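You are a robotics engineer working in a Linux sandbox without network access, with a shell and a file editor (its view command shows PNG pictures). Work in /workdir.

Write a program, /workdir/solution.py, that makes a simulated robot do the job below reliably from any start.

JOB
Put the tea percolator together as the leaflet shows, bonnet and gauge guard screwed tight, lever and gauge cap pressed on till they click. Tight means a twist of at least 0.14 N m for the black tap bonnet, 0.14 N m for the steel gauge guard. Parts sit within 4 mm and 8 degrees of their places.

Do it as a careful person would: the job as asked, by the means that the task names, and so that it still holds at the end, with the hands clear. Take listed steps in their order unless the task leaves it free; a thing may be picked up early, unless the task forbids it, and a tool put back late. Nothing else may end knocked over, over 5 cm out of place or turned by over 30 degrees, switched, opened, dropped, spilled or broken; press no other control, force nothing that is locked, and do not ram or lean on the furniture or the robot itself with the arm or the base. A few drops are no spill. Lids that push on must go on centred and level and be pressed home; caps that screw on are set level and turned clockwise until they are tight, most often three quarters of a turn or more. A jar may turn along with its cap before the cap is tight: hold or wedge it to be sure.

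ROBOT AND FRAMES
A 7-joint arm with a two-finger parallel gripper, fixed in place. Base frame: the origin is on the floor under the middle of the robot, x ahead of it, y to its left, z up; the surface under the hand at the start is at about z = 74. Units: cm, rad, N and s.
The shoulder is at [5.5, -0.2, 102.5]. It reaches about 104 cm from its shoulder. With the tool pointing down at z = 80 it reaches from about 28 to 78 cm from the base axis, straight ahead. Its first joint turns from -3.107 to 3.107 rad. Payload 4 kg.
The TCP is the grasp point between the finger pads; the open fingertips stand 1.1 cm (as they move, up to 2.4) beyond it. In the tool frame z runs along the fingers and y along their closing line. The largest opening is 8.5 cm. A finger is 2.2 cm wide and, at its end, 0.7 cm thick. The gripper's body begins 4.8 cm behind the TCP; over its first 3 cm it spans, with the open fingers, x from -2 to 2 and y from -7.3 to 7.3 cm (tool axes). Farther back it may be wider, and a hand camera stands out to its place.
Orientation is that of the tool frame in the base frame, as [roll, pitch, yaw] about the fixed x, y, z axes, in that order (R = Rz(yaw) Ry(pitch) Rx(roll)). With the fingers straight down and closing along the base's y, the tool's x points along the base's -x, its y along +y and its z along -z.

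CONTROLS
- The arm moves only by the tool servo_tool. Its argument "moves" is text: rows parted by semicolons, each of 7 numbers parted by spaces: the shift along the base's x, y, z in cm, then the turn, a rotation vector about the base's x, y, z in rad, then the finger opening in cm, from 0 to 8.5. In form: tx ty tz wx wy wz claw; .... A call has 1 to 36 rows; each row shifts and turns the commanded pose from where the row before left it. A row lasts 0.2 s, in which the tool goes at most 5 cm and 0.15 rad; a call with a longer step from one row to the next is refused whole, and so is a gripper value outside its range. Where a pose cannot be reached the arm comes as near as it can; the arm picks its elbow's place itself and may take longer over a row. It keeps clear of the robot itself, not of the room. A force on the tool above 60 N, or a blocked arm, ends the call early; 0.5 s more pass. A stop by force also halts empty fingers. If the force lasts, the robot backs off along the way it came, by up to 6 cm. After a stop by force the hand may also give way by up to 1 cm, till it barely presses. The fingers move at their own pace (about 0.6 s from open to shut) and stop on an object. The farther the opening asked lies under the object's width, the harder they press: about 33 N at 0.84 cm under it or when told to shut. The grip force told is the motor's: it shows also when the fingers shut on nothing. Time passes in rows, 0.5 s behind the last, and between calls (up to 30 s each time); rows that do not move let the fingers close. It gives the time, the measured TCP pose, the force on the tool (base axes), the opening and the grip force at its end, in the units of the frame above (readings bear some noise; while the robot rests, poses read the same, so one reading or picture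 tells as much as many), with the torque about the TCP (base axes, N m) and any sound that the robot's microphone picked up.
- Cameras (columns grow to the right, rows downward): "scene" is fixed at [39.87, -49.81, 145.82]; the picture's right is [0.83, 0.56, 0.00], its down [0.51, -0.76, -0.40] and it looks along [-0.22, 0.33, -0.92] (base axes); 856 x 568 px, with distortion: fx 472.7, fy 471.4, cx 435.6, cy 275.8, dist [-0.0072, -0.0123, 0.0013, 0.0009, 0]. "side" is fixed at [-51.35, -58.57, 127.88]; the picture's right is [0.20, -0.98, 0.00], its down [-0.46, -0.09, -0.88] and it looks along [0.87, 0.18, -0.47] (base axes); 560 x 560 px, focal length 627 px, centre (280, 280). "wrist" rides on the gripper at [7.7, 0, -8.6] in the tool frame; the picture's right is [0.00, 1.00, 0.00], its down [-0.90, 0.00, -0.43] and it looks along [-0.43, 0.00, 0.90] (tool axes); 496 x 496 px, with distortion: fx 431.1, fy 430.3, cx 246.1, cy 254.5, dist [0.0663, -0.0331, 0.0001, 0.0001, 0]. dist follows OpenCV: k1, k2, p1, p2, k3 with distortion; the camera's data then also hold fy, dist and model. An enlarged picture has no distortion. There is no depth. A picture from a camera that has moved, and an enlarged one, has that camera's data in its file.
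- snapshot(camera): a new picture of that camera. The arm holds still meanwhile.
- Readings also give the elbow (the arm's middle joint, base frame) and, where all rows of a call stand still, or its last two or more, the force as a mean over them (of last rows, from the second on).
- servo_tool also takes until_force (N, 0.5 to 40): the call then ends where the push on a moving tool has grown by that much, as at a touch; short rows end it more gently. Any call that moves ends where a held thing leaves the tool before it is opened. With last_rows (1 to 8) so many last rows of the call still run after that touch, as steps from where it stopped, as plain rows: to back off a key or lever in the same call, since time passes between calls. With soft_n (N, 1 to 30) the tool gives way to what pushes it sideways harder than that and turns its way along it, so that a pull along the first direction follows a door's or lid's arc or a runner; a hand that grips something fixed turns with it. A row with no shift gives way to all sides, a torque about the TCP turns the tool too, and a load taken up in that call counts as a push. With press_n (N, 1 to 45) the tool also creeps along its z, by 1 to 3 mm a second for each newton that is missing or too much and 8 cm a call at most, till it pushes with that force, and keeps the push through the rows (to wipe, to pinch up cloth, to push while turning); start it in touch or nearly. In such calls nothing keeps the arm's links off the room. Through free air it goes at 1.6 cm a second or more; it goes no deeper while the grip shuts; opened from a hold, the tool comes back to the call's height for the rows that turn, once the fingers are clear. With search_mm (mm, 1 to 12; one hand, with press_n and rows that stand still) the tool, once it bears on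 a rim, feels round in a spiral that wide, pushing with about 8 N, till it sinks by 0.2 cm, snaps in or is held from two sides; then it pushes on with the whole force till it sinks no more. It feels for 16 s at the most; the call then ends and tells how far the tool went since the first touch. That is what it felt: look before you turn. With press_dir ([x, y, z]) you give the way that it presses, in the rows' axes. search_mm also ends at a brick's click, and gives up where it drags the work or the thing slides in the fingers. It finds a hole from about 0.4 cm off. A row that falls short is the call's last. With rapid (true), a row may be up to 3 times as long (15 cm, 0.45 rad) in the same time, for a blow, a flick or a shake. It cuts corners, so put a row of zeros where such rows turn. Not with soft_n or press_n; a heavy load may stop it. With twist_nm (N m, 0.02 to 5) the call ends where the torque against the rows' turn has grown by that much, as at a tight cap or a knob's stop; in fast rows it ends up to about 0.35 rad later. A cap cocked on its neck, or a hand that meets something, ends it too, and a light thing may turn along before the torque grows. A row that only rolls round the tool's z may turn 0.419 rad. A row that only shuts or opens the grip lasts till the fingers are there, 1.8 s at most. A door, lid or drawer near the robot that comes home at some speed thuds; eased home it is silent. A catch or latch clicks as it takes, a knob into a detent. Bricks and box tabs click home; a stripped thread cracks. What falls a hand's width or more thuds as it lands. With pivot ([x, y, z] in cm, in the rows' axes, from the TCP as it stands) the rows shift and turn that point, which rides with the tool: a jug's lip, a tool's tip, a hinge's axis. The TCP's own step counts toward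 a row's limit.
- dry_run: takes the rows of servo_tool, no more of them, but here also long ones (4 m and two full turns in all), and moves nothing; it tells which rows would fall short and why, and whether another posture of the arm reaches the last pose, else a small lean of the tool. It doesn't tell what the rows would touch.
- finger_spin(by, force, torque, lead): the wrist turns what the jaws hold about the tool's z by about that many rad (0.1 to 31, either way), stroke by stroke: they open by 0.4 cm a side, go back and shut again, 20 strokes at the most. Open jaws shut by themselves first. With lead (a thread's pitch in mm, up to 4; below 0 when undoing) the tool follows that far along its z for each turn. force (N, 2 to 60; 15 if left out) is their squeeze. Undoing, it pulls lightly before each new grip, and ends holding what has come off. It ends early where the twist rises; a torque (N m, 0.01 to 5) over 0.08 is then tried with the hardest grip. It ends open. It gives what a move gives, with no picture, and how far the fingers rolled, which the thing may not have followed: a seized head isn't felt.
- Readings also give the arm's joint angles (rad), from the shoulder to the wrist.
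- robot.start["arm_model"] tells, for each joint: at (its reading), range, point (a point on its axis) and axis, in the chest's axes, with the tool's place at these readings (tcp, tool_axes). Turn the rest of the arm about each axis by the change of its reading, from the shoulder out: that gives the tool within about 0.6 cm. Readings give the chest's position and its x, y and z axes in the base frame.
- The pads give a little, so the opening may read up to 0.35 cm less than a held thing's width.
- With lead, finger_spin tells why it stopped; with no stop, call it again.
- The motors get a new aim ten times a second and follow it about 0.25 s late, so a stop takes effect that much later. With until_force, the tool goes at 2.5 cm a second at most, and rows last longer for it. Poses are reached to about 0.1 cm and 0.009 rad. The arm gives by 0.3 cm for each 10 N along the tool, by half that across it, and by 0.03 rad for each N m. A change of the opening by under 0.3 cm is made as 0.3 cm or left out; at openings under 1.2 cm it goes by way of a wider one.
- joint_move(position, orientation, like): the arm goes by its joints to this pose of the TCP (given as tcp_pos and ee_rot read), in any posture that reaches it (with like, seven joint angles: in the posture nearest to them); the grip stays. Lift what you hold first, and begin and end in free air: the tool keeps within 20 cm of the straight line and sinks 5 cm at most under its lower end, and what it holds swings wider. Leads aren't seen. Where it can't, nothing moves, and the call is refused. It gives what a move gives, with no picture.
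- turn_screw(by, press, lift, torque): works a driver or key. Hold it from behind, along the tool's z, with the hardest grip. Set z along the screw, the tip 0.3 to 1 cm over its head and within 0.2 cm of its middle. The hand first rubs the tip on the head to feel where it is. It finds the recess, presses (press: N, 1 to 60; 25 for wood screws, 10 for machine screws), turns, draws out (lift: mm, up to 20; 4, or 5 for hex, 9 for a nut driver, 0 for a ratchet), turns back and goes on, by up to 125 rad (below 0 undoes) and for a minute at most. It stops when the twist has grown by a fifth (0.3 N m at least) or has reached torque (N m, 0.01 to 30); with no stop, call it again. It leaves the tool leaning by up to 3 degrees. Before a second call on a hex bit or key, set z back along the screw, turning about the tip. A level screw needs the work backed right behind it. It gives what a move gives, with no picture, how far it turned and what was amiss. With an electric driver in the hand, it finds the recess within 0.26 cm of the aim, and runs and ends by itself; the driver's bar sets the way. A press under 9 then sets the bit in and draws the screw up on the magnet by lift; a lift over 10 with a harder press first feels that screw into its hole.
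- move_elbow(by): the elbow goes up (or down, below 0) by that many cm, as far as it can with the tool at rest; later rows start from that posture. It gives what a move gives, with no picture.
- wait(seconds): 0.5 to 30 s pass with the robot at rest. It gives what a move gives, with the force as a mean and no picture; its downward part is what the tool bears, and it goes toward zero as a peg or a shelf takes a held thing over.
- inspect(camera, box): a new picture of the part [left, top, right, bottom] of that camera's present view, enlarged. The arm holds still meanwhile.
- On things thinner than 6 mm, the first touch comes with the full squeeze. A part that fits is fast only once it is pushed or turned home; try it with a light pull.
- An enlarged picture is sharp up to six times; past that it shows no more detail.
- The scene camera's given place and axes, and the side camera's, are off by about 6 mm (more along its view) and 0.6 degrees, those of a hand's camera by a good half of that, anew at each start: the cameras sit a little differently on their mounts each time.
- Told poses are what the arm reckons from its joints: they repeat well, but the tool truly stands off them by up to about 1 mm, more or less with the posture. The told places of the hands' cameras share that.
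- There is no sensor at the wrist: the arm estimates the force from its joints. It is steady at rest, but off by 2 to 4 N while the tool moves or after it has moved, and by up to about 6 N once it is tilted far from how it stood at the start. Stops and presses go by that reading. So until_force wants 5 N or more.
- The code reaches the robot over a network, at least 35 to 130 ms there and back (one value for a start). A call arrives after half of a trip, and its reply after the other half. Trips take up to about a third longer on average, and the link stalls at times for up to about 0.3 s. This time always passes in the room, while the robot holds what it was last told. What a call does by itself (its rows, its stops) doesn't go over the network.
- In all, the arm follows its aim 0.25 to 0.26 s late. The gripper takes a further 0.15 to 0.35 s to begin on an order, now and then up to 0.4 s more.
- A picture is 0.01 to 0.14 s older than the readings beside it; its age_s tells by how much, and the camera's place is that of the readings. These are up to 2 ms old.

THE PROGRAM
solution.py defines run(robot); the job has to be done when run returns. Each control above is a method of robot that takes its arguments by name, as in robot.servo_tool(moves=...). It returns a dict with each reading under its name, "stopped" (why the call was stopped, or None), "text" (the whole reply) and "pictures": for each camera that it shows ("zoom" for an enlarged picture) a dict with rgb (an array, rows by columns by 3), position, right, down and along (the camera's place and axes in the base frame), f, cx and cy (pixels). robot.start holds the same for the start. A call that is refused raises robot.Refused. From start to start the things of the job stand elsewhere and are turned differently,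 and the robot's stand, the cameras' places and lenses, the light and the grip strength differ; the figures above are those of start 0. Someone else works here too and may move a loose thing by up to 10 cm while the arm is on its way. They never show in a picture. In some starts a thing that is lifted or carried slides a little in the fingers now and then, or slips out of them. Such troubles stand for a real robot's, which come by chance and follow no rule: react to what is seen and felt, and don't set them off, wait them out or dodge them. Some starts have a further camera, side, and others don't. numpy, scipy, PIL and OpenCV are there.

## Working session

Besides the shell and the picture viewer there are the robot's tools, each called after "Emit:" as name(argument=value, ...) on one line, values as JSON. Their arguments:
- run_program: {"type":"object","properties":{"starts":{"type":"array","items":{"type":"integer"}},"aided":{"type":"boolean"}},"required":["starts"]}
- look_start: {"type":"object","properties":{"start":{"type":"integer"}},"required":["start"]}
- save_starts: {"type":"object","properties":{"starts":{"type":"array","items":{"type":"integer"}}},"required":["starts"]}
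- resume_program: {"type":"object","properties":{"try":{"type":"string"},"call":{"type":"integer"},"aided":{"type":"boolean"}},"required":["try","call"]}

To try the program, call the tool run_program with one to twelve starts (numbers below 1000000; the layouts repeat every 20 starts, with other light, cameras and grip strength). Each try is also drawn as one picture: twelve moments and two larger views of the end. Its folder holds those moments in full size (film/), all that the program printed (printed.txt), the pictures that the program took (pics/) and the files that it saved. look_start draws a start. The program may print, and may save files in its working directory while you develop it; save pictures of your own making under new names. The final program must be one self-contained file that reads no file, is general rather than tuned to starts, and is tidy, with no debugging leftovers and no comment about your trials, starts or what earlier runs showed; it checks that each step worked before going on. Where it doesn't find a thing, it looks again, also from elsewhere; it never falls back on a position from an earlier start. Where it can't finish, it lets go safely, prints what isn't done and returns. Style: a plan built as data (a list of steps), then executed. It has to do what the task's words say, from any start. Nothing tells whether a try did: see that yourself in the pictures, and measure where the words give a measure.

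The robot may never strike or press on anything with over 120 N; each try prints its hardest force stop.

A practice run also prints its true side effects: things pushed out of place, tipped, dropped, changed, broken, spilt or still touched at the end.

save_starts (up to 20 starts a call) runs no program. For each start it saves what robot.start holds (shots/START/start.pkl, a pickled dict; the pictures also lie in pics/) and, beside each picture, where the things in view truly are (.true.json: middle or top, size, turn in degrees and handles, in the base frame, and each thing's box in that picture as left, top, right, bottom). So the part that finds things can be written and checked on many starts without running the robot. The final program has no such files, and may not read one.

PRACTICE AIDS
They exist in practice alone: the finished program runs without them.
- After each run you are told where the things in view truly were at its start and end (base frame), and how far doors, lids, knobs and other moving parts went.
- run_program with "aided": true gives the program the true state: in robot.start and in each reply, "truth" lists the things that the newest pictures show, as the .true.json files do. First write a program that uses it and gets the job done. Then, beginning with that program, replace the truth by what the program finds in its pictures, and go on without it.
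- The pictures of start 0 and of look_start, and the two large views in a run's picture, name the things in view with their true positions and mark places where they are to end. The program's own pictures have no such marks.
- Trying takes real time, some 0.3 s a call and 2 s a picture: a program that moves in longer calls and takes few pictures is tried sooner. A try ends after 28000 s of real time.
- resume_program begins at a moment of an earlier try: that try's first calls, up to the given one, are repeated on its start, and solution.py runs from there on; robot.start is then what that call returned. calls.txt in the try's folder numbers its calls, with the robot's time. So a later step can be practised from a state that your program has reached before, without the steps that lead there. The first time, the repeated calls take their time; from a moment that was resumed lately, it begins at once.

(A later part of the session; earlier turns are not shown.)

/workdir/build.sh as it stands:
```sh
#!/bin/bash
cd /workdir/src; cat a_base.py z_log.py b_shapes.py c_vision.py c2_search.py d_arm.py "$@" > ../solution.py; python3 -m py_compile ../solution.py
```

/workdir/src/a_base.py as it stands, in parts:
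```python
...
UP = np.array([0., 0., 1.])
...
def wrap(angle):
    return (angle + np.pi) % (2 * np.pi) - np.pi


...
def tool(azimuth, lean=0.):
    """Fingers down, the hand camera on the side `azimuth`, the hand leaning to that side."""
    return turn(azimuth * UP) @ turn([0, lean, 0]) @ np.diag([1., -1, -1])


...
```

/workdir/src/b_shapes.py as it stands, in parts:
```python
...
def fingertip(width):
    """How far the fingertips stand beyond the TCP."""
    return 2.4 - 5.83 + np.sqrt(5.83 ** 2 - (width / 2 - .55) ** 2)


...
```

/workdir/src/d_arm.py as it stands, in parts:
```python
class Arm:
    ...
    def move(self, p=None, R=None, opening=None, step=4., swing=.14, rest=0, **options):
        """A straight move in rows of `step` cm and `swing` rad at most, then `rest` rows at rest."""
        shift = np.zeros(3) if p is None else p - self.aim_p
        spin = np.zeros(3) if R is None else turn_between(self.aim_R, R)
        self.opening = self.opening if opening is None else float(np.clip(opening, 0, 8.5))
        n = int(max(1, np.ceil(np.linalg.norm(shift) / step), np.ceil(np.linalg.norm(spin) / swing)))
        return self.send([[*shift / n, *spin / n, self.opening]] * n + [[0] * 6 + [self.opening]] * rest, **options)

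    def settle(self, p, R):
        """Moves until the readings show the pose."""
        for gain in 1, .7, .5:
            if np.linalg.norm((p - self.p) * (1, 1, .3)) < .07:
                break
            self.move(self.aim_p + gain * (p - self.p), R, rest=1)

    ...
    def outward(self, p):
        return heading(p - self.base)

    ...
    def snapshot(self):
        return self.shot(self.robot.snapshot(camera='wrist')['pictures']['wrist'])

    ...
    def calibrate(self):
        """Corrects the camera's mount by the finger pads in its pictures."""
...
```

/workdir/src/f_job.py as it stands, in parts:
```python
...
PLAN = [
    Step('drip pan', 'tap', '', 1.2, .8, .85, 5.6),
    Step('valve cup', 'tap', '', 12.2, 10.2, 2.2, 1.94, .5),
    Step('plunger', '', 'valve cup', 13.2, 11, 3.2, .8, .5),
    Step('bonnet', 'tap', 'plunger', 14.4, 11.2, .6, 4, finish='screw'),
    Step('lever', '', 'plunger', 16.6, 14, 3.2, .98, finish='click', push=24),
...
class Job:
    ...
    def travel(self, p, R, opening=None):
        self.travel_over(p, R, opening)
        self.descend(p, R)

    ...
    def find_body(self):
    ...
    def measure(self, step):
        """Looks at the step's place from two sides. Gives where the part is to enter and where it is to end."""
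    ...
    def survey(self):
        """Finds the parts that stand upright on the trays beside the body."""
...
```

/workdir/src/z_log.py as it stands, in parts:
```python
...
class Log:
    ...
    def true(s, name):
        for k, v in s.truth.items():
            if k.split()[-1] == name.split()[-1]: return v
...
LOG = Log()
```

View /workdir/pics/t.jpg

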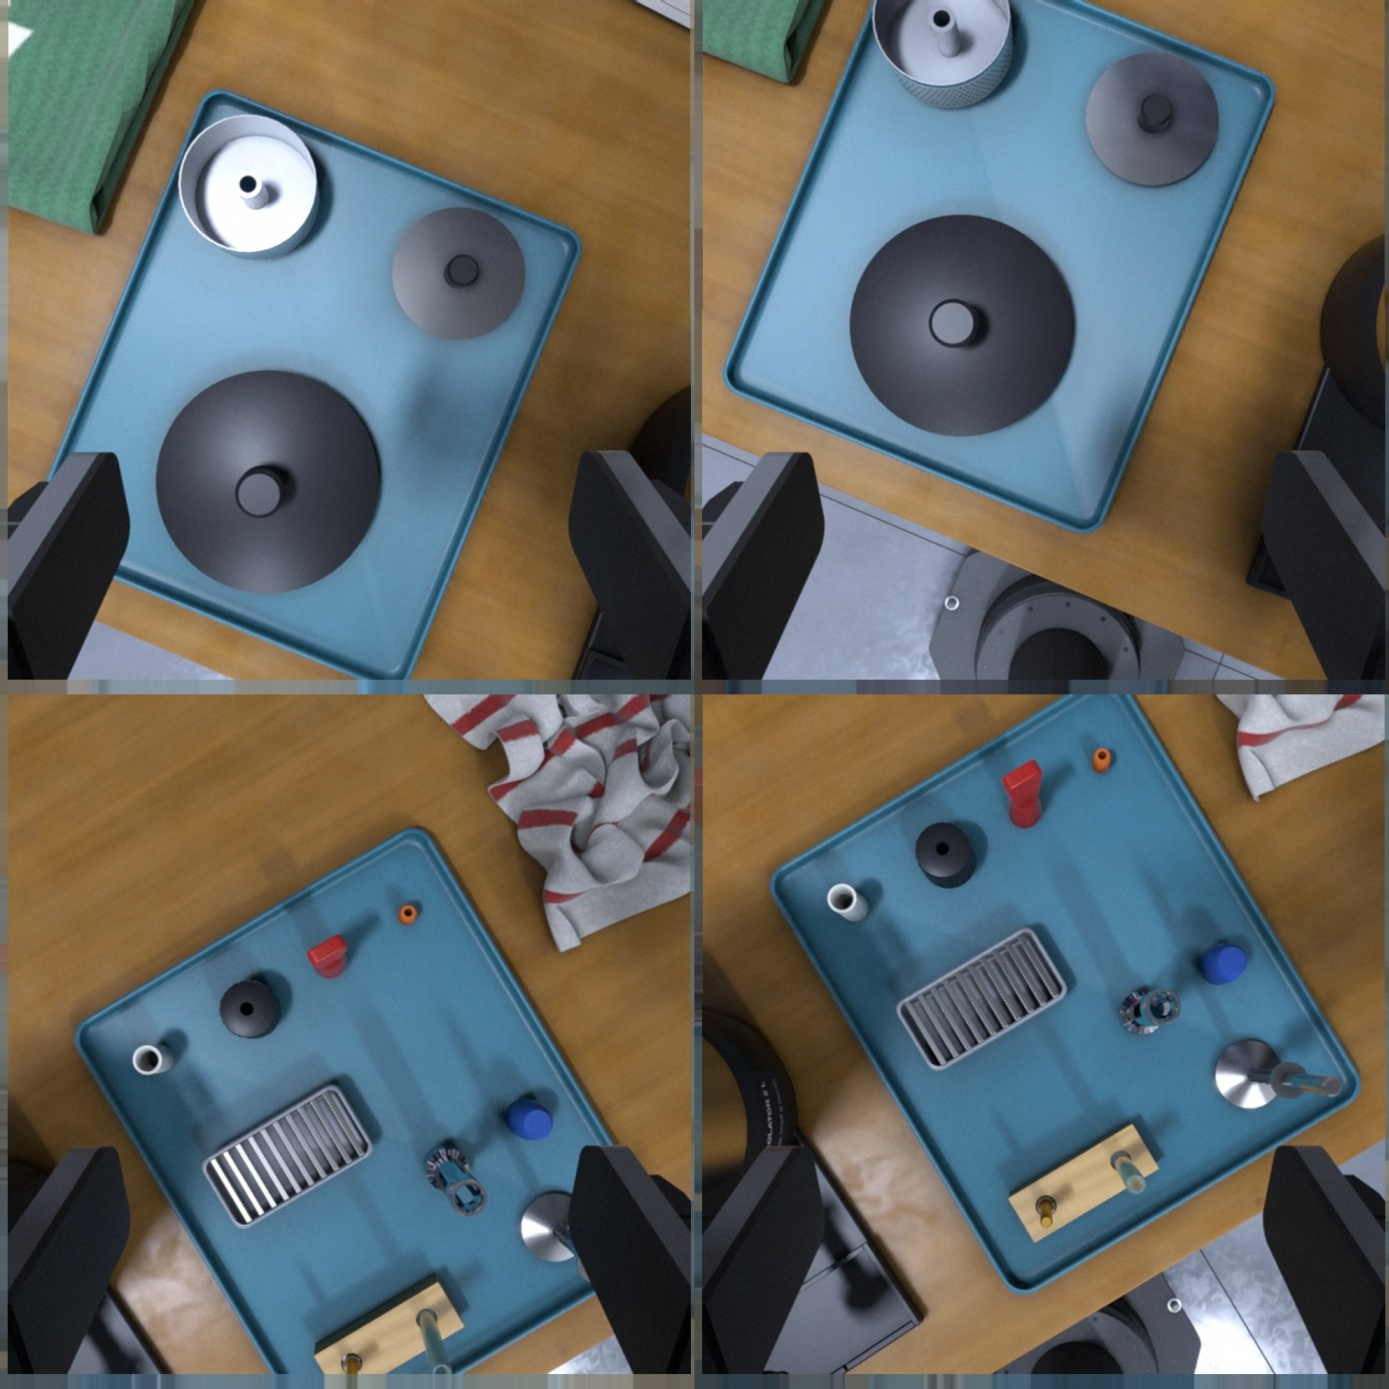

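```bash
cd /workdir/runs; python3 - <<'EOF'
import cv2,numpy as np
a=[cv2.imread('/workdir/runs/'+n) for n in ('034_start72/o167_close.jpg','034_start72/o268_close.jpg','034_start60/o111_close.jpg','034_start60/o181_close.jpg')]
cv2.imwrite('/workdir/pics/t.jpg',np.vstack([cv2.resize(x,(1200,400),interpolation=cv2.INTER_AREA) for x in a]))
EOF
grep -E '^(choose|TROUBLE|STEP|close|wide|examine|in hand|MOVED|touch|NUDGED)' 034_start60/log.txt | sed 's/  */ /g' | sed -n '9,70p' | sed -E 's/^(close[^[]*\[\([^)]*\), \([^)]*\), \([^)]*\)).*\)\]/\1/; s/^(wide.{90}).*/\1/' | cut -c1-170
```

```text
choose valve cup 1.437 0.0 [0. 0. 4.585] 1.94 (-60, 0) (-60, 0)
examine valve cup [ 28.657 -55.02 74.427] [ 0.082 -0.082 0.027] -0.0 0.909 1 err [-0.04 -0.02 0.03] tilt 0
examine valve cup [ 28.733 -55.055 74.551] [ 0.076 -0.035 0.125] -0.0 0.943 1 err [ 0.03 -0.06 0.15] tilt 0
TROUBLE the arm is stopped on its way # 84
STEP valve cup 1 real 122.053
wide valve cup [(0.66, [23.6, -51.7, 75.7]), (0.65, [23.6, -51.7, 75.7]), (0.51, [29.9, -40.2,
close valve cup [(0.55, 90), (0.53, 90), (0.34, 91) [ 23.693 -51.753 75.495] err [-0.01 -0.05 0.19] tilt 90
choose valve cup 2.521 -0.714 [-1.809 -0. 2.836] 1.94 (-137, -30) (-177, 60)
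examine valve cup [ 24.75 -50.731 75.468] [-0.032 -0.009 -0.022] -137.633 0.885 1 err [-0.04 -0.06 0.17] tilt 90
TROUBLE it is not in the fingers # 117
STEP valve cup 2 real 261.731
wide valve cup [(0.77, [23.9, -51.6, 75.5]), (0.77, [23.9, -51.6, 75.5]), (0.43, [14.4, -69.3,
close valve cup [(0.56, 90), (0.43, 92), (0.33, 170) [ 24.001 -51.758 75.442] err [ 0. -0.16 0.14] tilt 90
choose valve cup 2.518 -0.713 [-1.812 0. 2.83 ] 1.94 (-137, -30) (-177, 60)
examine valve cup [ 25.064 -50.698 75.446] [-0.039 0.042 0.001] 42.024 0.93 1 err [-0.04 -0.12 0.14] tilt 90
TROUBLE it has slipped out # 153
STEP valve cup 3 real 396.228
wide valve cup [(0.78, [23.9, -51.6, 75.3]), (0.78, [23.9, -51.6, 75.3]), (0.44, [26.1, -34.8,
close valve cup [(0.54, 90), (0.5, 89), (0.35, 11) [ 24.025 -51.644 75.595] err [ 0.13 -0.14 0.3 ] tilt 90
choose valve cup 2.524 -0.719 [-1.805 -0. 2.843] 1.94 (-138, -30) (-178, 60)
examine valve cup [ 25.052 -50.609 75.42 ] [-0.079 0.022 -0.163] -138.096 0.788 1 err [ 0.05 -0.12 0.13] tilt 90
TROUBLE it has slipped out # 189
STEP valve cup 4 real 578.632
wide valve cup [(0.77, [23.9, -51.6, 75.9]), (0.77, [23.9, -51.6, 75.9]), (0.46, [23.4, -52.0,
close valve cup [(0.49, 89), (0.47, 90), (0.46, 90) [ 23.97 -51.699 75.496] err [ 0.07 -0.1 0.2 ] tilt 90
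choose valve cup 2.526 -0.722 [-1.802 -0. 2.848] 1.94 (-138, -29) (-178, 60)
examine valve cup [ 25.061 -50.702 75.412] [-0.03 0. -0.066] -138.517 0.807 1 err [ 0.04 -0.1 0.13] tilt 90
MOVED white valve cup [23.9, -51.6, 75.3] 132.0 90 #222 -> [24.2, -51.6, 75.4] 137.0 88 #223
in hand valve cup [-0.364 0.006 0.203] 0.0 0.442 true offset [-0.248 -0.179 0.28 ] 2 w 1.55 5.5
close valve cup [(0.75, 0), (0.75, 0), (0.75, 0) [ 17.078 -54.254 76.097] err [ 0.08 -0.05 0.2 ] tilt 0
choose valve cup 1.438 0.0 [0. 0. 4.585] 1.94 (-75, 0) (-60, 0)
examine valve cup [ 17.003 -54.348 74.582] [-0.075 -0.094 -0.015] -0.0 0.895 1 err [ 0. -0.15 0.18] tilt 0
examine valve cup [ 17.051 -54.284 74.523] [ 0.048 0.064 -0.059] -0.0 0.894 1 err [ 0.05 -0.08 0.12] tilt 0
TROUBLE it is not in the fingers # 260
STEP valve cup 5 real 873.032
wide valve cup [(0.81, [16.9, -54.3, 76.4]), (0.81, [16.9, -54.3, 76.4]), (0.78, [16.9, -54.3,
close valve cup [(0.54, 1), (0.52, 1), (0.52, 0) [ 16.914 -54.278 76.168] err [ 0.01 -0.08 0.27] tilt 0
choose valve cup 1.442 0.0 [0. 0. 4.585] 1.94 (-75, 0) (-60, 0)
examine valve cup [ 16.899 -54.371 74.649] [-0.016 -0.093 -0.02 ] -0.0 0.573 1 err [-0. -0.17 0.25] tilt 0
examine valve cup [ 16.906 -54.264 74.408] [ 0.007 0.107 -0.241] -0.0 0.95 1 err [ 0.01 -0.06 0.01] tilt 0
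TROUBLE it has slipped out # 306
```

View /workdir/pics/t.jpg

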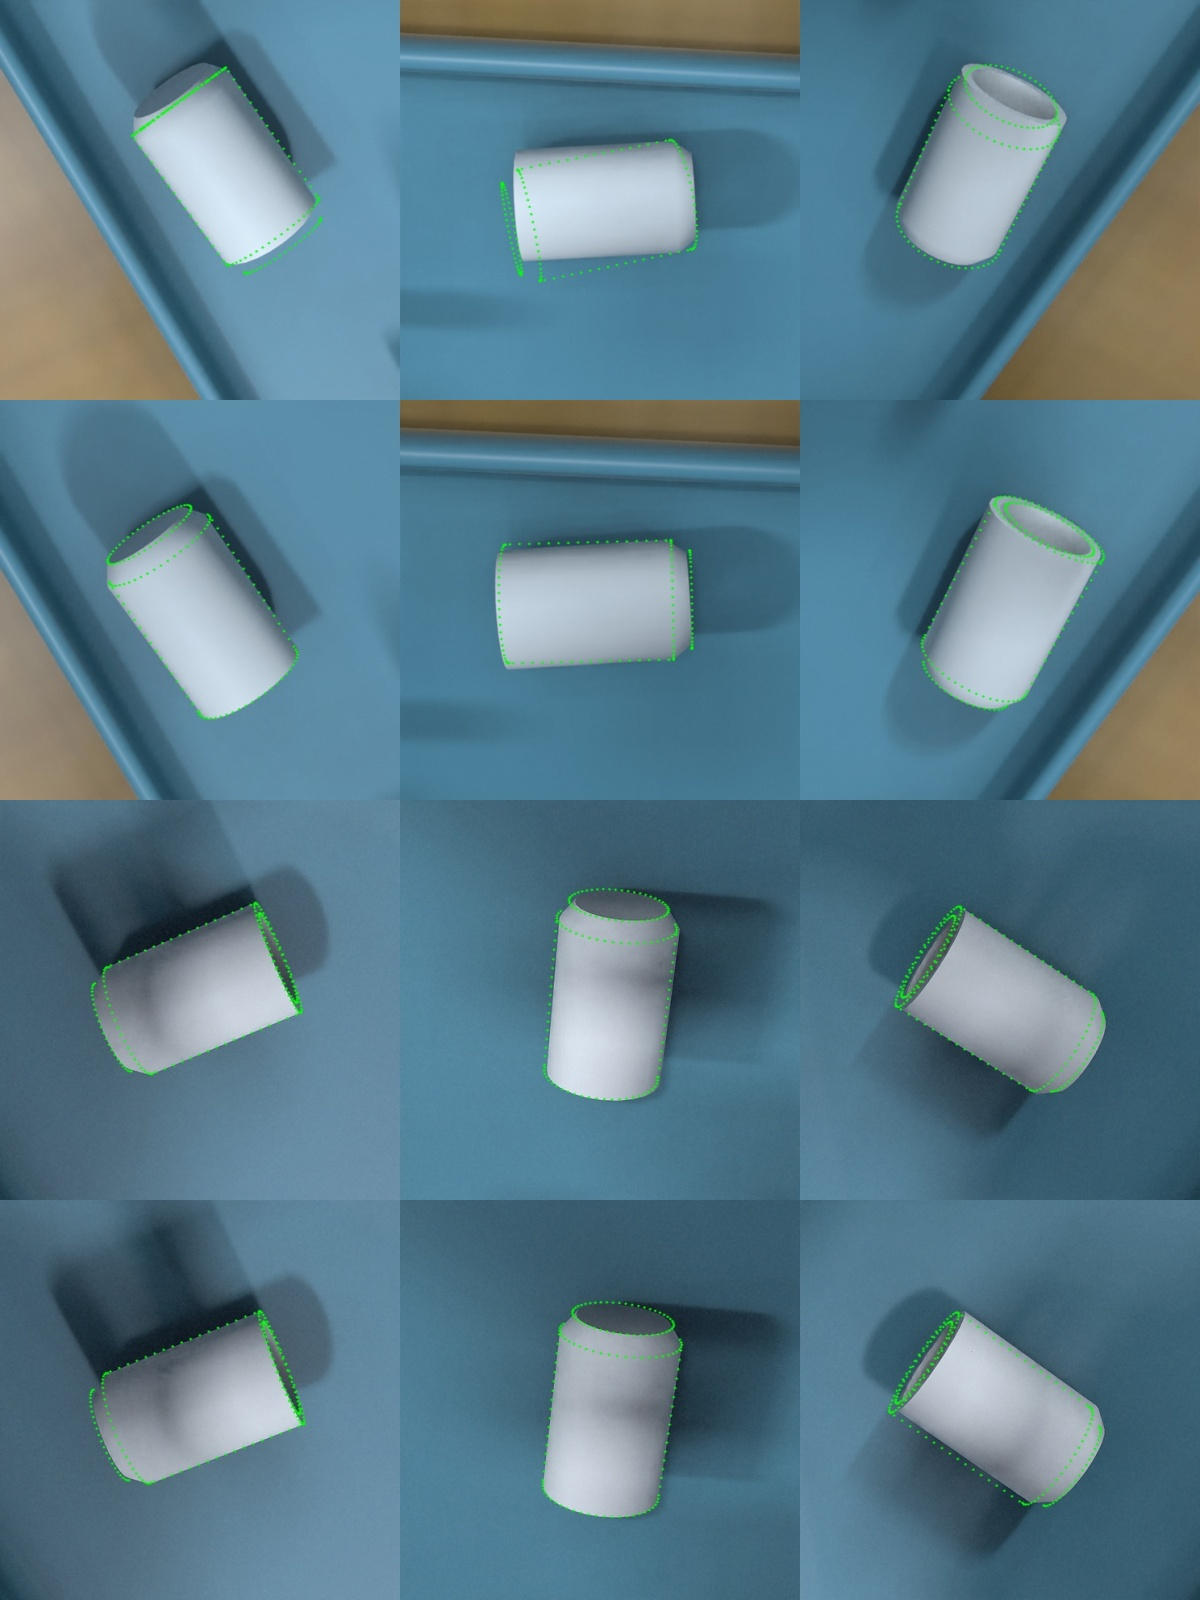

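```bash
cd /workdir/runs; grep -E '^   #(8[0-3]|11[5-8]|15[1-4]|18[7-9]|22[2-4]|25[89]|26[01]|30[3-7]) ' 034_start60/log.txt | sed 's/  */ /g; s/err \[[^]]*\] \[[^]]*\]//; s/M \[[^]]*\]//; s/q7 [^ ]* //; s/\[.mean force[^]]*\]..//' | cut -c1-200; echo; echo first widths after closing on the cup; for f in 02[67]_*/log.txt 033_*/log.txt; do grep -A3 '^examine valve cup' $f | sed -n '6,9p' | grep -o ' w [0-9.]* [0-9.]*' | tr '\n' ' '; echo -n '|'; done; grep -n -A4 'def holding' ../dev/f_job_v3.py; grep -n 'opening=step.width - ' -A3 ../dev/f_job_v3.py
```

```text
 #81 servo 5 [ 28.57 -55. 79.07]  F [0.5, 0.2, 1.1]  w 1.55 5.6 t 138.5 | None 
 #82 servo 2 {'until_force': 15} [ 28.54 -54.99 82.07]  F [1.7, 0.1, 1.0]  w 1.55 5.9 t 140.3
 #83 servo 6 [ 28.43 -54.9 104.65]  F [1.6, 0.6, 1.0]  w 1.55 5.7 t 142.3
 #115 servo 7 {'until_force': 10} [ 22.66 -52.92 77.25]  F [-0.3, 0.3, 0.1]  w 3.56 0.0 t 230.5
 #117 servo 5 [ 22.66 -52.93 77.29]  F [-0.3, 0.3, 0.1]  w 1.76 2.1 t 232.7 | stopped in row 5: the held thing left the tool 
 #118 servo 4 [ 22.68 -52.97 77.32]  F [0.0, 0.3, 0.7]  w 1.48 9.0 t 234.8 | None 
 #151 servo 5 [ 22.93 -52.56 77.23]  F [-0.5, -0.6, -0.3]  w 1.58 12.1 t 327.9 | stopped in row 5: the held thing left the tool 
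 #152 servo 2 {'until_force': 15} [ 23.01 -52.55 79.69]  F [0.2, -0.2, -0.5]  w 1.44 0.0 t 329.4 | stopped in row 2: the held thing left the tool []
 #153 servo 4 [ 23.01 -52.55 79.69]  F [0.1, -0.3, -0.8]  w 1.44 0.0 t 330.8 | None 
 #154 servo 4 [ 23.01 -52.55 79.69]  F [0.1, -0.3, -0.8]  w 1.44 0.0 t 332.1 | None 
 #187 servo 5 [ 22.84 -52.66 77.42]  F [0.5, -0.7, 1.3]  w 1.73 10.3 t 426.7 | stopped in row 5: the held thing left the tool 
 #188 servo 2 {'until_force': 15} [ 22.89 -52.63 79.92]  F [0.0, -1.5, -0.7]  w 1.66 0.1 t 428.2 | stopped in row 2: the held thing left the tool []
 #189 servo 4 [ 22.89 -52.63 79.94]  F [0.2, -1.2, -1.0]  w 1.33 0.0 t 429.6 | None 
 #223 servo 5 [ 23.16 -52.65 77.37]  F [-0.8, -0.1, -1.6]  w 1.55 5.7 t 524.9 | None 
 #224 servo 2 {'until_force': 15} [ 23.16 -52.64 80.35]  F [0.7, 0.7, -0.4]  w 1.55 5.8 t 526.7
 #258 servo 7 {'until_force': 10} [ 16.83 -54.13 79.22]  F [2.1, 0.7, 1.1]  w 3.56 0.1 t 627.2 | None ['hardest press of base, trunk or arm so far: 70 N', 'stops so far: 1']
 #260 servo 5 [ 16.84 -54.14 79.25]  F [2.1, 0.6, 1.1]  w 1.76 2.2 t 629.5 | stopped in row 5: the held thing left the tool  'hardest press of base, trunk or arm so far: 70 N', 'stops so far: 1']
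 #261 servo 4 [ 16.81 -54.13 79.29]  F [1.9, 0.6, 1.1]  w 1.69 8.8 t 631.2 | stopped in row 4: the held thing left the tool  'hardest press of base, trunk or arm so far: 70 N', 'stops so far: 1']
 #304 servo 5 [ 16.83 -54.49 79.2 ]  F [2.2, 0.3, 1.5]  w 1.58 13.2 t 742.7 | stopped in row 5: the held thing left the tool  'hardest press of base, trunk or arm so far: 70 N', 'stops so far: 1']
 #305 servo 2 {'until_force': 15} [ 16.81 -54.54 82.13]  F [1.3, 0.5, -0.8]  w 1.4 0.0 t 744.3 | stopped in row 2: the held thing left the tool ['hardest press of base, trunk or arm so far: 70 N', 'st
 #306 servo 4 [ 16.81 -54.54 82.12]  F [1.4, 0.4, -0.9]  w 1.4 0.0 t 745.7 | None  'hardest press of base, trunk or arm so far: 70 N', 'stops so far: 1']
 #307 servo 4 [ 16.81 -54.54 82.13]  F [1.3, 0.4, -0.9]  w 1.4 0.0 t 747.1 | None  'hardest press of base, trunk or arm so far: 70 N', 'stops so far: 1']

first widths after closing on the cup
 w 1.6 5.4 | w 1.59 4.9 | w 1.56 5.0 | w 1.55 5.7 | w 1.6 5.4 | w 1.6 4.4 | w 1.57 5.8 | w 1.63 5.8 | w 1.56 5.5 | w 1.64 5.0 | w 1.58 3.9 | w 1.6 3.9 | w 1.6 4.9 | w 1.57 5.5 | w 1.53 6.7 | w 1.6 4.9 | w 1.64 5.3 | w 1.59 4.6 | w 1.6 5.0 | w 1.6 4.5 || w 1.56 4.7 | w 1.57 4.6 | w 1.59 4.5 |297:    def holding(self, step):
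298-        return -.55 < self.arm.width - step.width < .3 and self.arm.reply['gripper_force'] > 3
299-
300-    def check_grip(self, step):
301-        """Makes sure that the part is still held, and follows it if it has slid in the fingers."""
289:        arm.move(opening=step.width - step.squeeze, rest=4)
290-        self.held, self.origin = Thing(thing.shape, (thing.p - arm.p) @ arm.R * (1, 0, 1), arm.R.T @ thing.R), thing
291-        LOG.held = name  #DEV
292-        if not self.holding(step):
```

```bash
cd /workdir; cat > src/e_cup.py <<'EOF'


def run(robot):
    robot = LOG.wrap(robot)
    job = Job(robot); arm = job.arm
    arm.calibrate(); job.find_body(); job.measure(PLAN[0]); job.survey()
    LOG.quiet = True
    cup = job.loose['valve cup']; rng = np.random.default_rng(0)
    R = tool(arm.outward(cup.p))
    job.travel(cup.p + 10 * UP, R, 3.5)
    for depth, squeeze, slow in product((2.4, 2.2, 1.8, 1.4), (.5, .8), (0, 1)):
        out = ''
        for off in 0, .15, -.25:
            robot.snapshot(camera='scene'); t = LOG.true('valve cup')
            if t['tilt'] > 5: print('fell'); return
            c = np.r_[t['centre'][:2], 74.4]
            p = c + (depth + fingertip(1.94)) * UP + off * R[:, 1]
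            arm.move(p, R, opening=3.5, step=2, rest=1); arm.settle(p, R)
            if slow:
                arm.move(opening=2.25, rest=3); arm.move(opening=1.85, rest=2)
            ok = not arm.move(opening=1.94 - squeeze, rest=4)['stopped']; a = (arm.width, arm.reply['gripper_force'])
            ok2 = not arm.move(p + 1.2 * UP, step=.6, rest=3)['stopped']; b = (arm.width, arm.reply['gripper_force'])
            arm.move(p + .03 * UP, step=.6, rest=1); arm.move(opening=3.5, rest=3)
            out += ' | %.2f %4.1f %.2f %4.1f %s' % (*a, *b, '' if ok and ok2 else 'STOP')
        print(depth, squeeze, slow, out)
EOF
./build.sh f_job.py e_cup.py
```

```text
(no output)
```

Emit:
run_program(starts=[60,62], aided=true)

```text
start 60: the program ran to its end; ended at 530 s after 388 calls; force stops 0; side effects: none; picture: runs/035_start60/film.png
truly, at the start (base frame, cm): tea percolator middle [30.8, -31.7, 85.2], turned -135.0 degrees; white valve cup middle [28.7, -55.0, 75.9], turned -134.0 degrees; brass plunger middle [9.9, -38.5, 77.2], turned -134.0 degrees; orange gauge seal middle [14.4, -69.5, 75.2], turned -134.0 degrees; clear gauge tube middle [5.7, -42.8, 78.7], turned -134.0 degrees; steel riser stem middle [-1.6, -51.0, 80.8], turned -134.0 degrees; steel tea basket middle [66.9, -15.4, 76.4], turned -135.0 degrees; steel basket cover middle [57.0, -25.3, 75.7], turned -135.0 degrees; percolator lid middle [49.6, -8.0, 76.8], turned -135.0 degrees; grey drip pan middle [18.0, -51.0, 75.4], turned -134.0 degrees; black tap bonnet middle [23.1, -60.1, 75.8], turned -134.0 degrees; red tap lever middle [18.8, -64.9, 77.5], turned -134.0 degrees; steel gauge guard middle [7.0, -53.0, 78.9], turned -134.0 degrees; blue gauge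 cap middle [2.4, -57.9, 75.9], turned -134.0 degrees; teal parts tray middle [54.5, -12.9, 74.7], turned -135.0 degrees
truly, at the end (base frame, cm): tea percolator middle [30.8, -31.7, 85.2], turned -135.0 degrees; white valve cup middle [28.2, -56.0, 75.9], turned -143.0 degrees; brass plunger middle [9.9, -38.5, 77.2], turned -134.0 degrees; orange gauge seal middle [14.4, -69.5, 75.2], turned -134.0 degrees; clear gauge tube middle [5.8, -42.8, 78.7], turned -134.0 degrees; steel riser stem middle [-1.6, -51.0, 80.8], turned -134.0 degrees; steel tea basket middle [66.9, -15.4, 76.4], turned -135.0 degrees; steel basket cover middle [57.0, -25.3, 75.7], turned -135.0 degrees; percolator lid middle [49.6, -8.0, 76.8], turned -135.0 degrees; grey drip pan middle [18.0, -51.0, 75.4], turned -134.0 degrees; black tap bonnet middle [23.1, -60.1, 75.8], turned -134.0 degrees; red tap lever middle [18.8, -64.9, 77.5], turned -134.0 degrees; steel gauge guard middle [7.0, -53.0, 78.9], turned -134.0 degrees; blue gauge cap middle [2.4, -57.9, 75.9], turned -134.0 degrees; teal parts tray middle [12.7, -53.6, 75.1], turned -134.0 degrees; striped towel middle [3.8, -86.0, 75.5], its own corners [[15.5, -92.6, 74.1], [2.4, -70.1, 74.1], [-12.0, -85.0, 74.1], [6.8, -101.9, 74.4]], 34% lying open
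2.4 0.5 0  | 1.58  5.5 1.58  6.4  | 1.73  9.1 2.45  0.0 STOP | 1.73  8.4 1.44  0.3 STOP
2.4 0.5 1  | 1.44 10.4 1.44 10.8  | 1.73  2.0 1.76  0.1 STOP | 1.55  5.8 1.55  6.2 
2.4 0.8 0  | 1.40 13.7 1.40 13.4  | 1.40 14.0 1.40 14.0  | 1.40 14.2 1.40 13.5 
2.4 0.8 1  | 1.37 15.8 1.37 15.7  | 1.40 16.2 1.40 15.8  | 1.37 16.2 1.37 17.2 
2.2 0.5 0  | 1.76  9.8 2.38  1.8 STOP | 1.73 11.8 1.44  0.0 STOP | 1.69  9.7 1.48  0.1 STOP
2.2 0.5 1  | 1.73  3.3 1.51  7.4 STOP | 1.55  5.6 1.55  6.1  | 1.80  1.5 1.40  0.0 STOP
2.2 0.8 0  | 1.37 16.8 1.37 16.2  | 1.40 13.6 1.40 14.0  | 1.40 14.9 1.40 15.0 
2.2 0.8 1  | 1.40 13.3 1.40 13.9  | 1.40 14.5 1.40 14.4  | 1.37 16.4 1.37 15.8 
1.8 0.5 0  | 1.94  2.1 1.55  5.1 STOP | 1.84  0.1 1.44  0.0 STOP | 2.45  0.0 1.44  0.5 STOP
1.8 0.5 1  | 1.44 10.3 1.44 10.8  | 1.40  0.2 1.51  7.2 STOP | 1.76  0.0 1.44  0.1 STOP
1.8 0.8 0  | 1.40 15.0 1.40 14.1  | 1.40 13.6 1.40 14.3  | 1.37 16.0 1.37 15.4 
1.8 0.8 1  | 1.37 15.3 1.37 15.6  | 1.37 16.5 1.37 16.1  | 1.37 16.4 1.37 16.7 
1.4 0.5 0  | 1.76  2.8 1.55  5.8 STOP | 1.73  8.1 1.55  9.6 STOP | 1.55  5.9 1.55  5.2 
1.4 0.5 1  | 1.76  4.2 1.55  5.7 STOP | 1.44 10.7 1.44 10.3  | 1.44 10.6 1.44 10.4 
1.4 0.8 0  | 1.40 14.2 1.40 13.5  | 1.37 15.0 1.37 15.7  | 1.40 14.4 1.40 14.5 
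1.4 0.8 1  | 1.37 15.8 1.37 15.6  | 1.37 15.3 1.37 15.8  | 1.40 14.1 1.40 14.4

start 62: the program ran to its end; ended at 560 s after 405 calls; force stops 0; side effects: none; picture: runs/035_start62/film.png
truly, at the start (base frame, cm): tea percolator middle [38.6, -40.4, 85.2], turned -132.0 degrees; white valve cup middle [35.7, -62.6, 75.9], turned -135.0 degrees; brass plunger middle [17.3, -45.6, 77.2], turned -135.0 degrees; orange gauge seal middle [21.2, -76.7, 75.2], turned -135.0 degrees; clear gauge tube middle [13.1, -49.8, 78.7], turned -135.0 degrees; steel riser stem middle [5.5, -57.8, 80.8], turned -135.0 degrees; steel tea basket middle [75.6, -20.9, 76.4], turned 51.0 degrees; steel basket cover middle [65.1, -32.1, 75.7], turned 25.0 degrees; percolator lid middle [56.7, -14.2, 76.8], turned -134.0 degrees; grey drip pan middle [25.1, -58.3, 75.4], turned -135.0 degrees; black tap bonnet middle [30.1, -67.5, 75.8], turned -135.0 degrees; red tap lever middle [25.6, -72.3, 77.5], turned -135.0 degrees; steel gauge guard middle [14.2, -60.1, 78.9], turned -135.0 degrees; blue gauge cap middle [9.4, -64.8, 75.9], turned -135.0 degrees
truly, at the end (base frame, cm): tea percolator middle [38.6, -40.4, 85.2], turned -132.0 degrees; white valve cup middle [34.5, -64.9, 75.9], turned -140.0 degrees; brass plunger middle [17.3, -45.6, 77.2], turned -135.0 degrees; orange gauge seal middle [21.1, -76.7, 75.2], turned -135.0 degrees; clear gauge tube middle [13.1, -49.9, 78.7], turned -135.0 degrees; steel riser stem middle [5.5, -57.8, 80.8], turned -135.0 degrees; steel tea basket middle [75.6, -20.9, 76.4], turned 51.0 degrees; steel basket cover middle [65.1, -32.1, 75.7], turned 25.0 degrees; percolator lid middle [56.7, -14.2, 76.8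], turned -134.0 degrees; grey drip pan middle [25.1, -58.3, 75.4], turned -135.0 degrees; black tap bonnet middle [30.1, -67.5, 75.8], turned -135.0 degrees; red tap lever middle [25.6, -72.3, 77.5], turned -135.0 degrees; steel gauge guard middle [14.1, -60.1, 78.9], turned -135.0 degrees; blue gauge cap middle [9.4, -64.8, 75.9], turned -135.0 degrees; teal parts tray middle [19.8, -60.8, 75.1], turned -135.0 degrees; striped towel middle [10.8, -93.0, 75.5], its own corners [[22.5, -99.7, 74.1], [9.5, -77.2, 74.1], [-4.9, -92.0, 74.1], [13.8, -108.9, 74.4]], 34% lying open
2.4 0.5 0  | 1.58  6.0 1.55  6.2  | 1.58  5.4 1.58  5.2  | 1.55  6.4 1.55  6.4 
2.4 0.5 1  | 1.51  6.9 1.51  6.9  | 1.51  7.5 1.51  7.2  | 1.55  6.4 1.55  5.7 
2.4 0.8 0  | 1.40 12.4 1.40 12.5  | 1.40 13.9 1.40 14.0  | 1.40 11.9 1.40 12.3 
2.4 0.8 1  | 1.40 14.3 1.40 14.4  | 1.40 15.4 1.40 14.2  | 1.40 14.3 1.40 14.4 
2.2 0.5 0  | 1.58  5.1 1.58  5.1  | 1.55  6.1 1.55  6.1 STOP | 1.55  4.8 1.55  5.7 
2.2 0.5 1  | 1.58  6.1 1.58  4.7 STOP | 1.73 13.6 1.51  6.7 STOP | 1.51  6.6 1.51  6.4 
2.2 0.8 0  | 1.40 12.2 1.40 12.6  | 1.40 12.1 1.40 12.2  | 1.40 12.2 1.40 12.3 
2.2 0.8 1  | 1.44 12.3 1.40 12.2  | 1.40 13.2 1.40 13.0  | 1.40 14.2 1.40 14.0 
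1.8 0.5 0  | 1.58  5.0 1.58  4.5  | 1.76 11.0 0.61  0.1 STOP | 1.55  6.3 1.55  5.9 
1.8 0.5 1  | 1.51  6.3 1.51  6.3  | 1.51  6.5 1.51  7.1  | 1.55  5.9 1.55  5.9 
1.8 0.8 0  | 1.40 13.0 1.40 12.1  | 1.40 12.0 1.40 12.4  | 1.40 12.0 1.40 12.1 
1.8 0.8 1  | 1.40 13.6 1.40 14.1  | 1.44 11.8 1.44 11.9  | 1.40 11.9 1.40 12.1 
1.4 0.5 0  | 1.55  6.7 1.55  5.7  | 1.55  5.1 1.55  5.1  | 1.58  5.3 1.58  5.1 
1.4 0.5 1  | 1.73  3.0 1.55  6.4 STOP | 1.51  7.4 1.51  7.1  | 1.55  5.6 1.55  5.5 
1.4 0.8 0  | 1.40 12.8 1.40 12.9  | 1.44 12.2 1.40 11.3  | 1.44 11.9 1.44 12.2 
1.4 0.8 1  | 1.40 14.8 1.40 14.8  | 1.44 11.8 1.44 12.1  | 1.40 14.1 1.40 13.9
```

```bash
cd /workdir; cat > src/e_cup.py <<'EOF'


def run(robot):
    robot = LOG.wrap(robot)
    job = Job(robot); arm = job.arm
    arm.calibrate(); job.find_body(); job.measure(PLAN[0]); job.survey()
    LOG.quiet = True
    for step, squeezes in (PLAN[5], (.4, .6, .8)), (PLAN[7], (.4, .6)), (PLAN[2], (.5, .7)):
        cup = job.loose[step.part]
        R = tool(arm.outward(cup.p))
        job.travel(cup.p + 15 * UP, R, step.width + 1.6)
        for squeeze in squeezes:
            out = ''
            for off in 0, .15, -.2, .1, -.1, 0:
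                robot.snapshot(camera='scene'); t = LOG.true(step.part)
                if t['tilt'] > 5: print('fell'); return
                c = np.r_[t['centre'][:2], 74.4]
                p = c + (step.grip + fingertip(step.width)) * UP + off * R[:, 1]
                arm.move(p, R, opening=step.width + 1.6, step=2, rest=1); arm.settle(p, R)
                ok = not arm.move(opening=step.width - squeeze, rest=4)['stopped']; a = (arm.width, arm.reply['gripper_force'])
                ok2 = not arm.move(p + .8 * UP, step=.6, rest=3)['stopped']; b = (arm.width, arm.reply['gripper_force'])
                arm.move(p + .03 * UP, step=.6, rest=1); arm.move(opening=step.width + 1.6, rest=3)
                out += ' | %.2f %.0f %.0f %s' % (*a, b[1], '' if ok and ok2 else 'STOP')
            print(step.part, squeeze, out)
EOF
./build.sh f_job.py e_cup.py; cd runs; for p in tube plunger; do grep -h "^in hand $p" 02[67]_*/log.txt 03[34]_*/log.txt | sed 's/.* w //' | sort -k2 -n | sed -n '1p;$p' | tr '\n' ';'; done
```

```text
1.16 7.0;1.16 21.1;0.76 7.5;0.76 38.7;
```

Emit:
run_program(starts=[60,62], aided=true)

```text
start 60: the program ran to its end; ended at 455 s after 355 calls; force stops 0; side effects: none; picture: runs/036_start60/film.png
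truly, at the start (base frame, cm): tea percolator middle [30.8, -31.7, 85.2], turned -135.0 degrees; white valve cup middle [28.7, -55.0, 75.9], turned -134.0 degrees; brass plunger middle [9.9, -38.5, 77.2], turned -134.0 degrees; orange gauge seal middle [14.4, -69.5, 75.2], turned -134.0 degrees; clear gauge tube middle [5.7, -42.8, 78.7], turned -134.0 degrees; steel riser stem middle [-1.6, -51.0, 80.8], turned -134.0 degrees; steel tea basket middle [66.9, -15.4, 76.4], turned -135.0 degrees; steel basket cover middle [57.0, -25.3, 75.7], turned -135.0 degrees; percolator lid middle [49.6, -8.0, 76.8], turned -135.0 degrees; grey drip pan middle [18.0, -51.0, 75.4], turned -134.0 degrees; black tap bonnet middle [23.1, -60.1, 75.8], turned -134.0 degrees; red tap lever middle [18.8, -64.9, 77.5], turned -134.0 degrees; steel gauge guard middle [7.0, -53.0, 78.9], turned -134.0 degrees; blue gauge cap middle [2.4, -57.9, 75.9], turned -134.0 degrees; teal parts tray middle [54.5, -12.9, 74.7], turned -135.0 degrees
truly, at the end (base frame, cm): tea percolator middle [30.8, -31.7, 85.2], turned -135.0 degrees; white valve cup middle [28.4, -55.7, 75.9], turned -132.0 degrees; brass plunger middle [9.3, -39.7, 77.2], turned -130.0 degrees; orange gauge seal middle [12.5, -72.0, 75.2], turned -127.0 degrees; clear gauge tube middle [5.3, -44.1, 78.7], turned -135.0 degrees; steel riser stem middle [-1.9, -52.2, 80.8], turned -133.0 degrees; steel tea basket middle [66.9, -15.4, 76.4], turned -135.0 degrees; steel basket cover middle [57.0, -25.3, 75.7], turned -135.0 degrees; percolator lid middle [49.6, -8.0, 76.8], turned -135.0 degrees; grey drip pan middle [17.7, -51.9, 75.4], turned -133.0 degrees; black tap bonnet middle [23.1, -60.9, 75.8], turned -132.0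 degrees; red tap lever middle [18.9, -65.8, 77.5], turned -132.0 degrees; steel gauge guard middle [6.8, -54.2, 78.9], turned -133.0 degrees; blue gauge cap middle [2.3, -59.1, 75.9], turned -133.0 degrees; teal parts tray middle [12.4, -54.7, 75.1], turned -132.0 degrees
seal 0.4  | 1.15 18 18  | 1.15 20 20  | 1.15 21 20  | 1.15 20 20  | 1.12 20 20  | 1.12 20 20 
seal 0.6  | 1.12 30 29  | 1.15 34 34  | 1.12 29 28  | 1.12 34 33  | 1.12 34 33  | 1.12 30 30 
seal 0.8  | 1.12 41 41  | 1.12 26 25  | 1.12 40 40  | 1.15 41 42  | 1.12 40 40  | 1.15 41 41 
tube 0.4  | 1.15 18 18  | 1.15 20 20  | 1.15 20 20  | 1.15 20 20  | 1.15 20 20  | 1.15 20 20 
tube 0.6  | 1.15 28 29  | 1.15 28 28  | 1.15 29 29  | 1.15 29 29  | 1.15 28 29  | 1.15 29 29 
plunger 0.5  | 0.76 34 34  | 0.76 34 34  | 0.76 36 35  | 0.76 33 33  | 0.76 35 34  | 0.76 34 33 
plunger 0.7  | 0.76 41 42  | 0.76 41 41  | 0.76 41 41  | 0.76 40 41  | 0.76 41 40  | 0.76 41 41

start 62: the program crashed; ended at 65 s after 39 calls; force stops 0; side effects: none; picture: runs/036_start62/film.png
truly, at the start (base frame, cm): tea percolator middle [38.6, -40.4, 85.2], turned -132.0 degrees; white valve cup middle [35.7, -62.6, 75.9], turned -135.0 degrees; brass plunger middle [17.3, -45.6, 77.2], turned -135.0 degrees; orange gauge seal middle [21.2, -76.7, 75.2], turned -135.0 degrees; clear gauge tube middle [13.1, -49.8, 78.7], turned -135.0 degrees; steel riser stem middle [5.5, -57.8, 80.8], turned -135.0 degrees; steel tea basket middle [75.6, -20.9, 76.4], turned 51.0 degrees; steel basket cover middle [65.1, -32.1, 75.7], turned 25.0 degrees; percolator lid middle [56.7, -14.2, 76.8], turned -134.0 degrees; grey drip pan middle [25.1, -58.3, 75.4], turned -135.0 degrees; black tap bonnet middle [30.1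, -67.5, 75.8], turned -135.0 degrees; red tap lever middle [25.6, -72.3, 77.5], turned -135.0 degrees; steel gauge guard middle [14.2, -60.1, 78.9], turned -135.0 degrees; blue gauge cap middle [9.4, -64.8, 75.9], turned -135.0 degrees
truly, at the end (base frame, cm): tea percolator middle [38.6, -40.4, 85.2], turned -132.0 degrees; white valve cup middle [35.7, -62.6, 75.9], turned -135.0 degrees; brass plunger middle [17.3, -45.6, 77.2], turned -135.0 degrees; orange gauge seal middle [21.2, -76.7, 75.2], turned -135.0 degrees; clear gauge tube middle [13.1, -49.8, 78.7], turned -135.0 degrees; steel riser stem middle [5.5, -57.8, 80.8], turned -135.0 degrees; steel tea basket middle [75.6, -20.9, 76.4], turned 51.0 degrees; steel basket cover middle [65.1, -32.1, 75.7], turned 25.0 degrees; percolator lid middle [56.7, -14.2, 76.8], turned -134.0 degrees; grey drip pan middle [25.1, -58.3, 75.4], turned -135.0 degrees; black tap bonnet middle [30.1, -67.5, 75.8], turned -135.0 degrees; red tap lever middle [25.6, -72.3, 77.5], turned -135.0 degrees; steel gauge guard middle [14.2, -60.1, 78.9], turned -135.0 degrees; blue gauge cap middle [9.4, -64.8, 75.9], turned -135.0 degrees; teal parts tray middle [19.8, -60.8, 75.1], turned -135.0 degrees; striped towel middle [10.8, -93.0, 75.5], its own corners [[22.5, -99.7, 74.1], [9.5, -77.2, 74.1], [-4.9, -92.0, 74.1], [13.8, -108.9, 74.4]], 34% lying open
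Traceback (most recent call last):
  File "solution.py", line 1603, in run
    job.travel(cup.p + 15 * UP, R, step.width + 1.6)
    ~~~~~~~~~~^^^^^^^^^^^^^^^^^^^^^^^^^^^^^^^^^^^^^^
  File "solution.py", line 1043, in travel
    self.descend(p, R)
    ~~~~~~~~~~~~^^^^^^
  File "solution.py", line 1039, in descend
    raise Trouble('the arm does not get there')
<run_path>.Trouble: the arm does not get there
```

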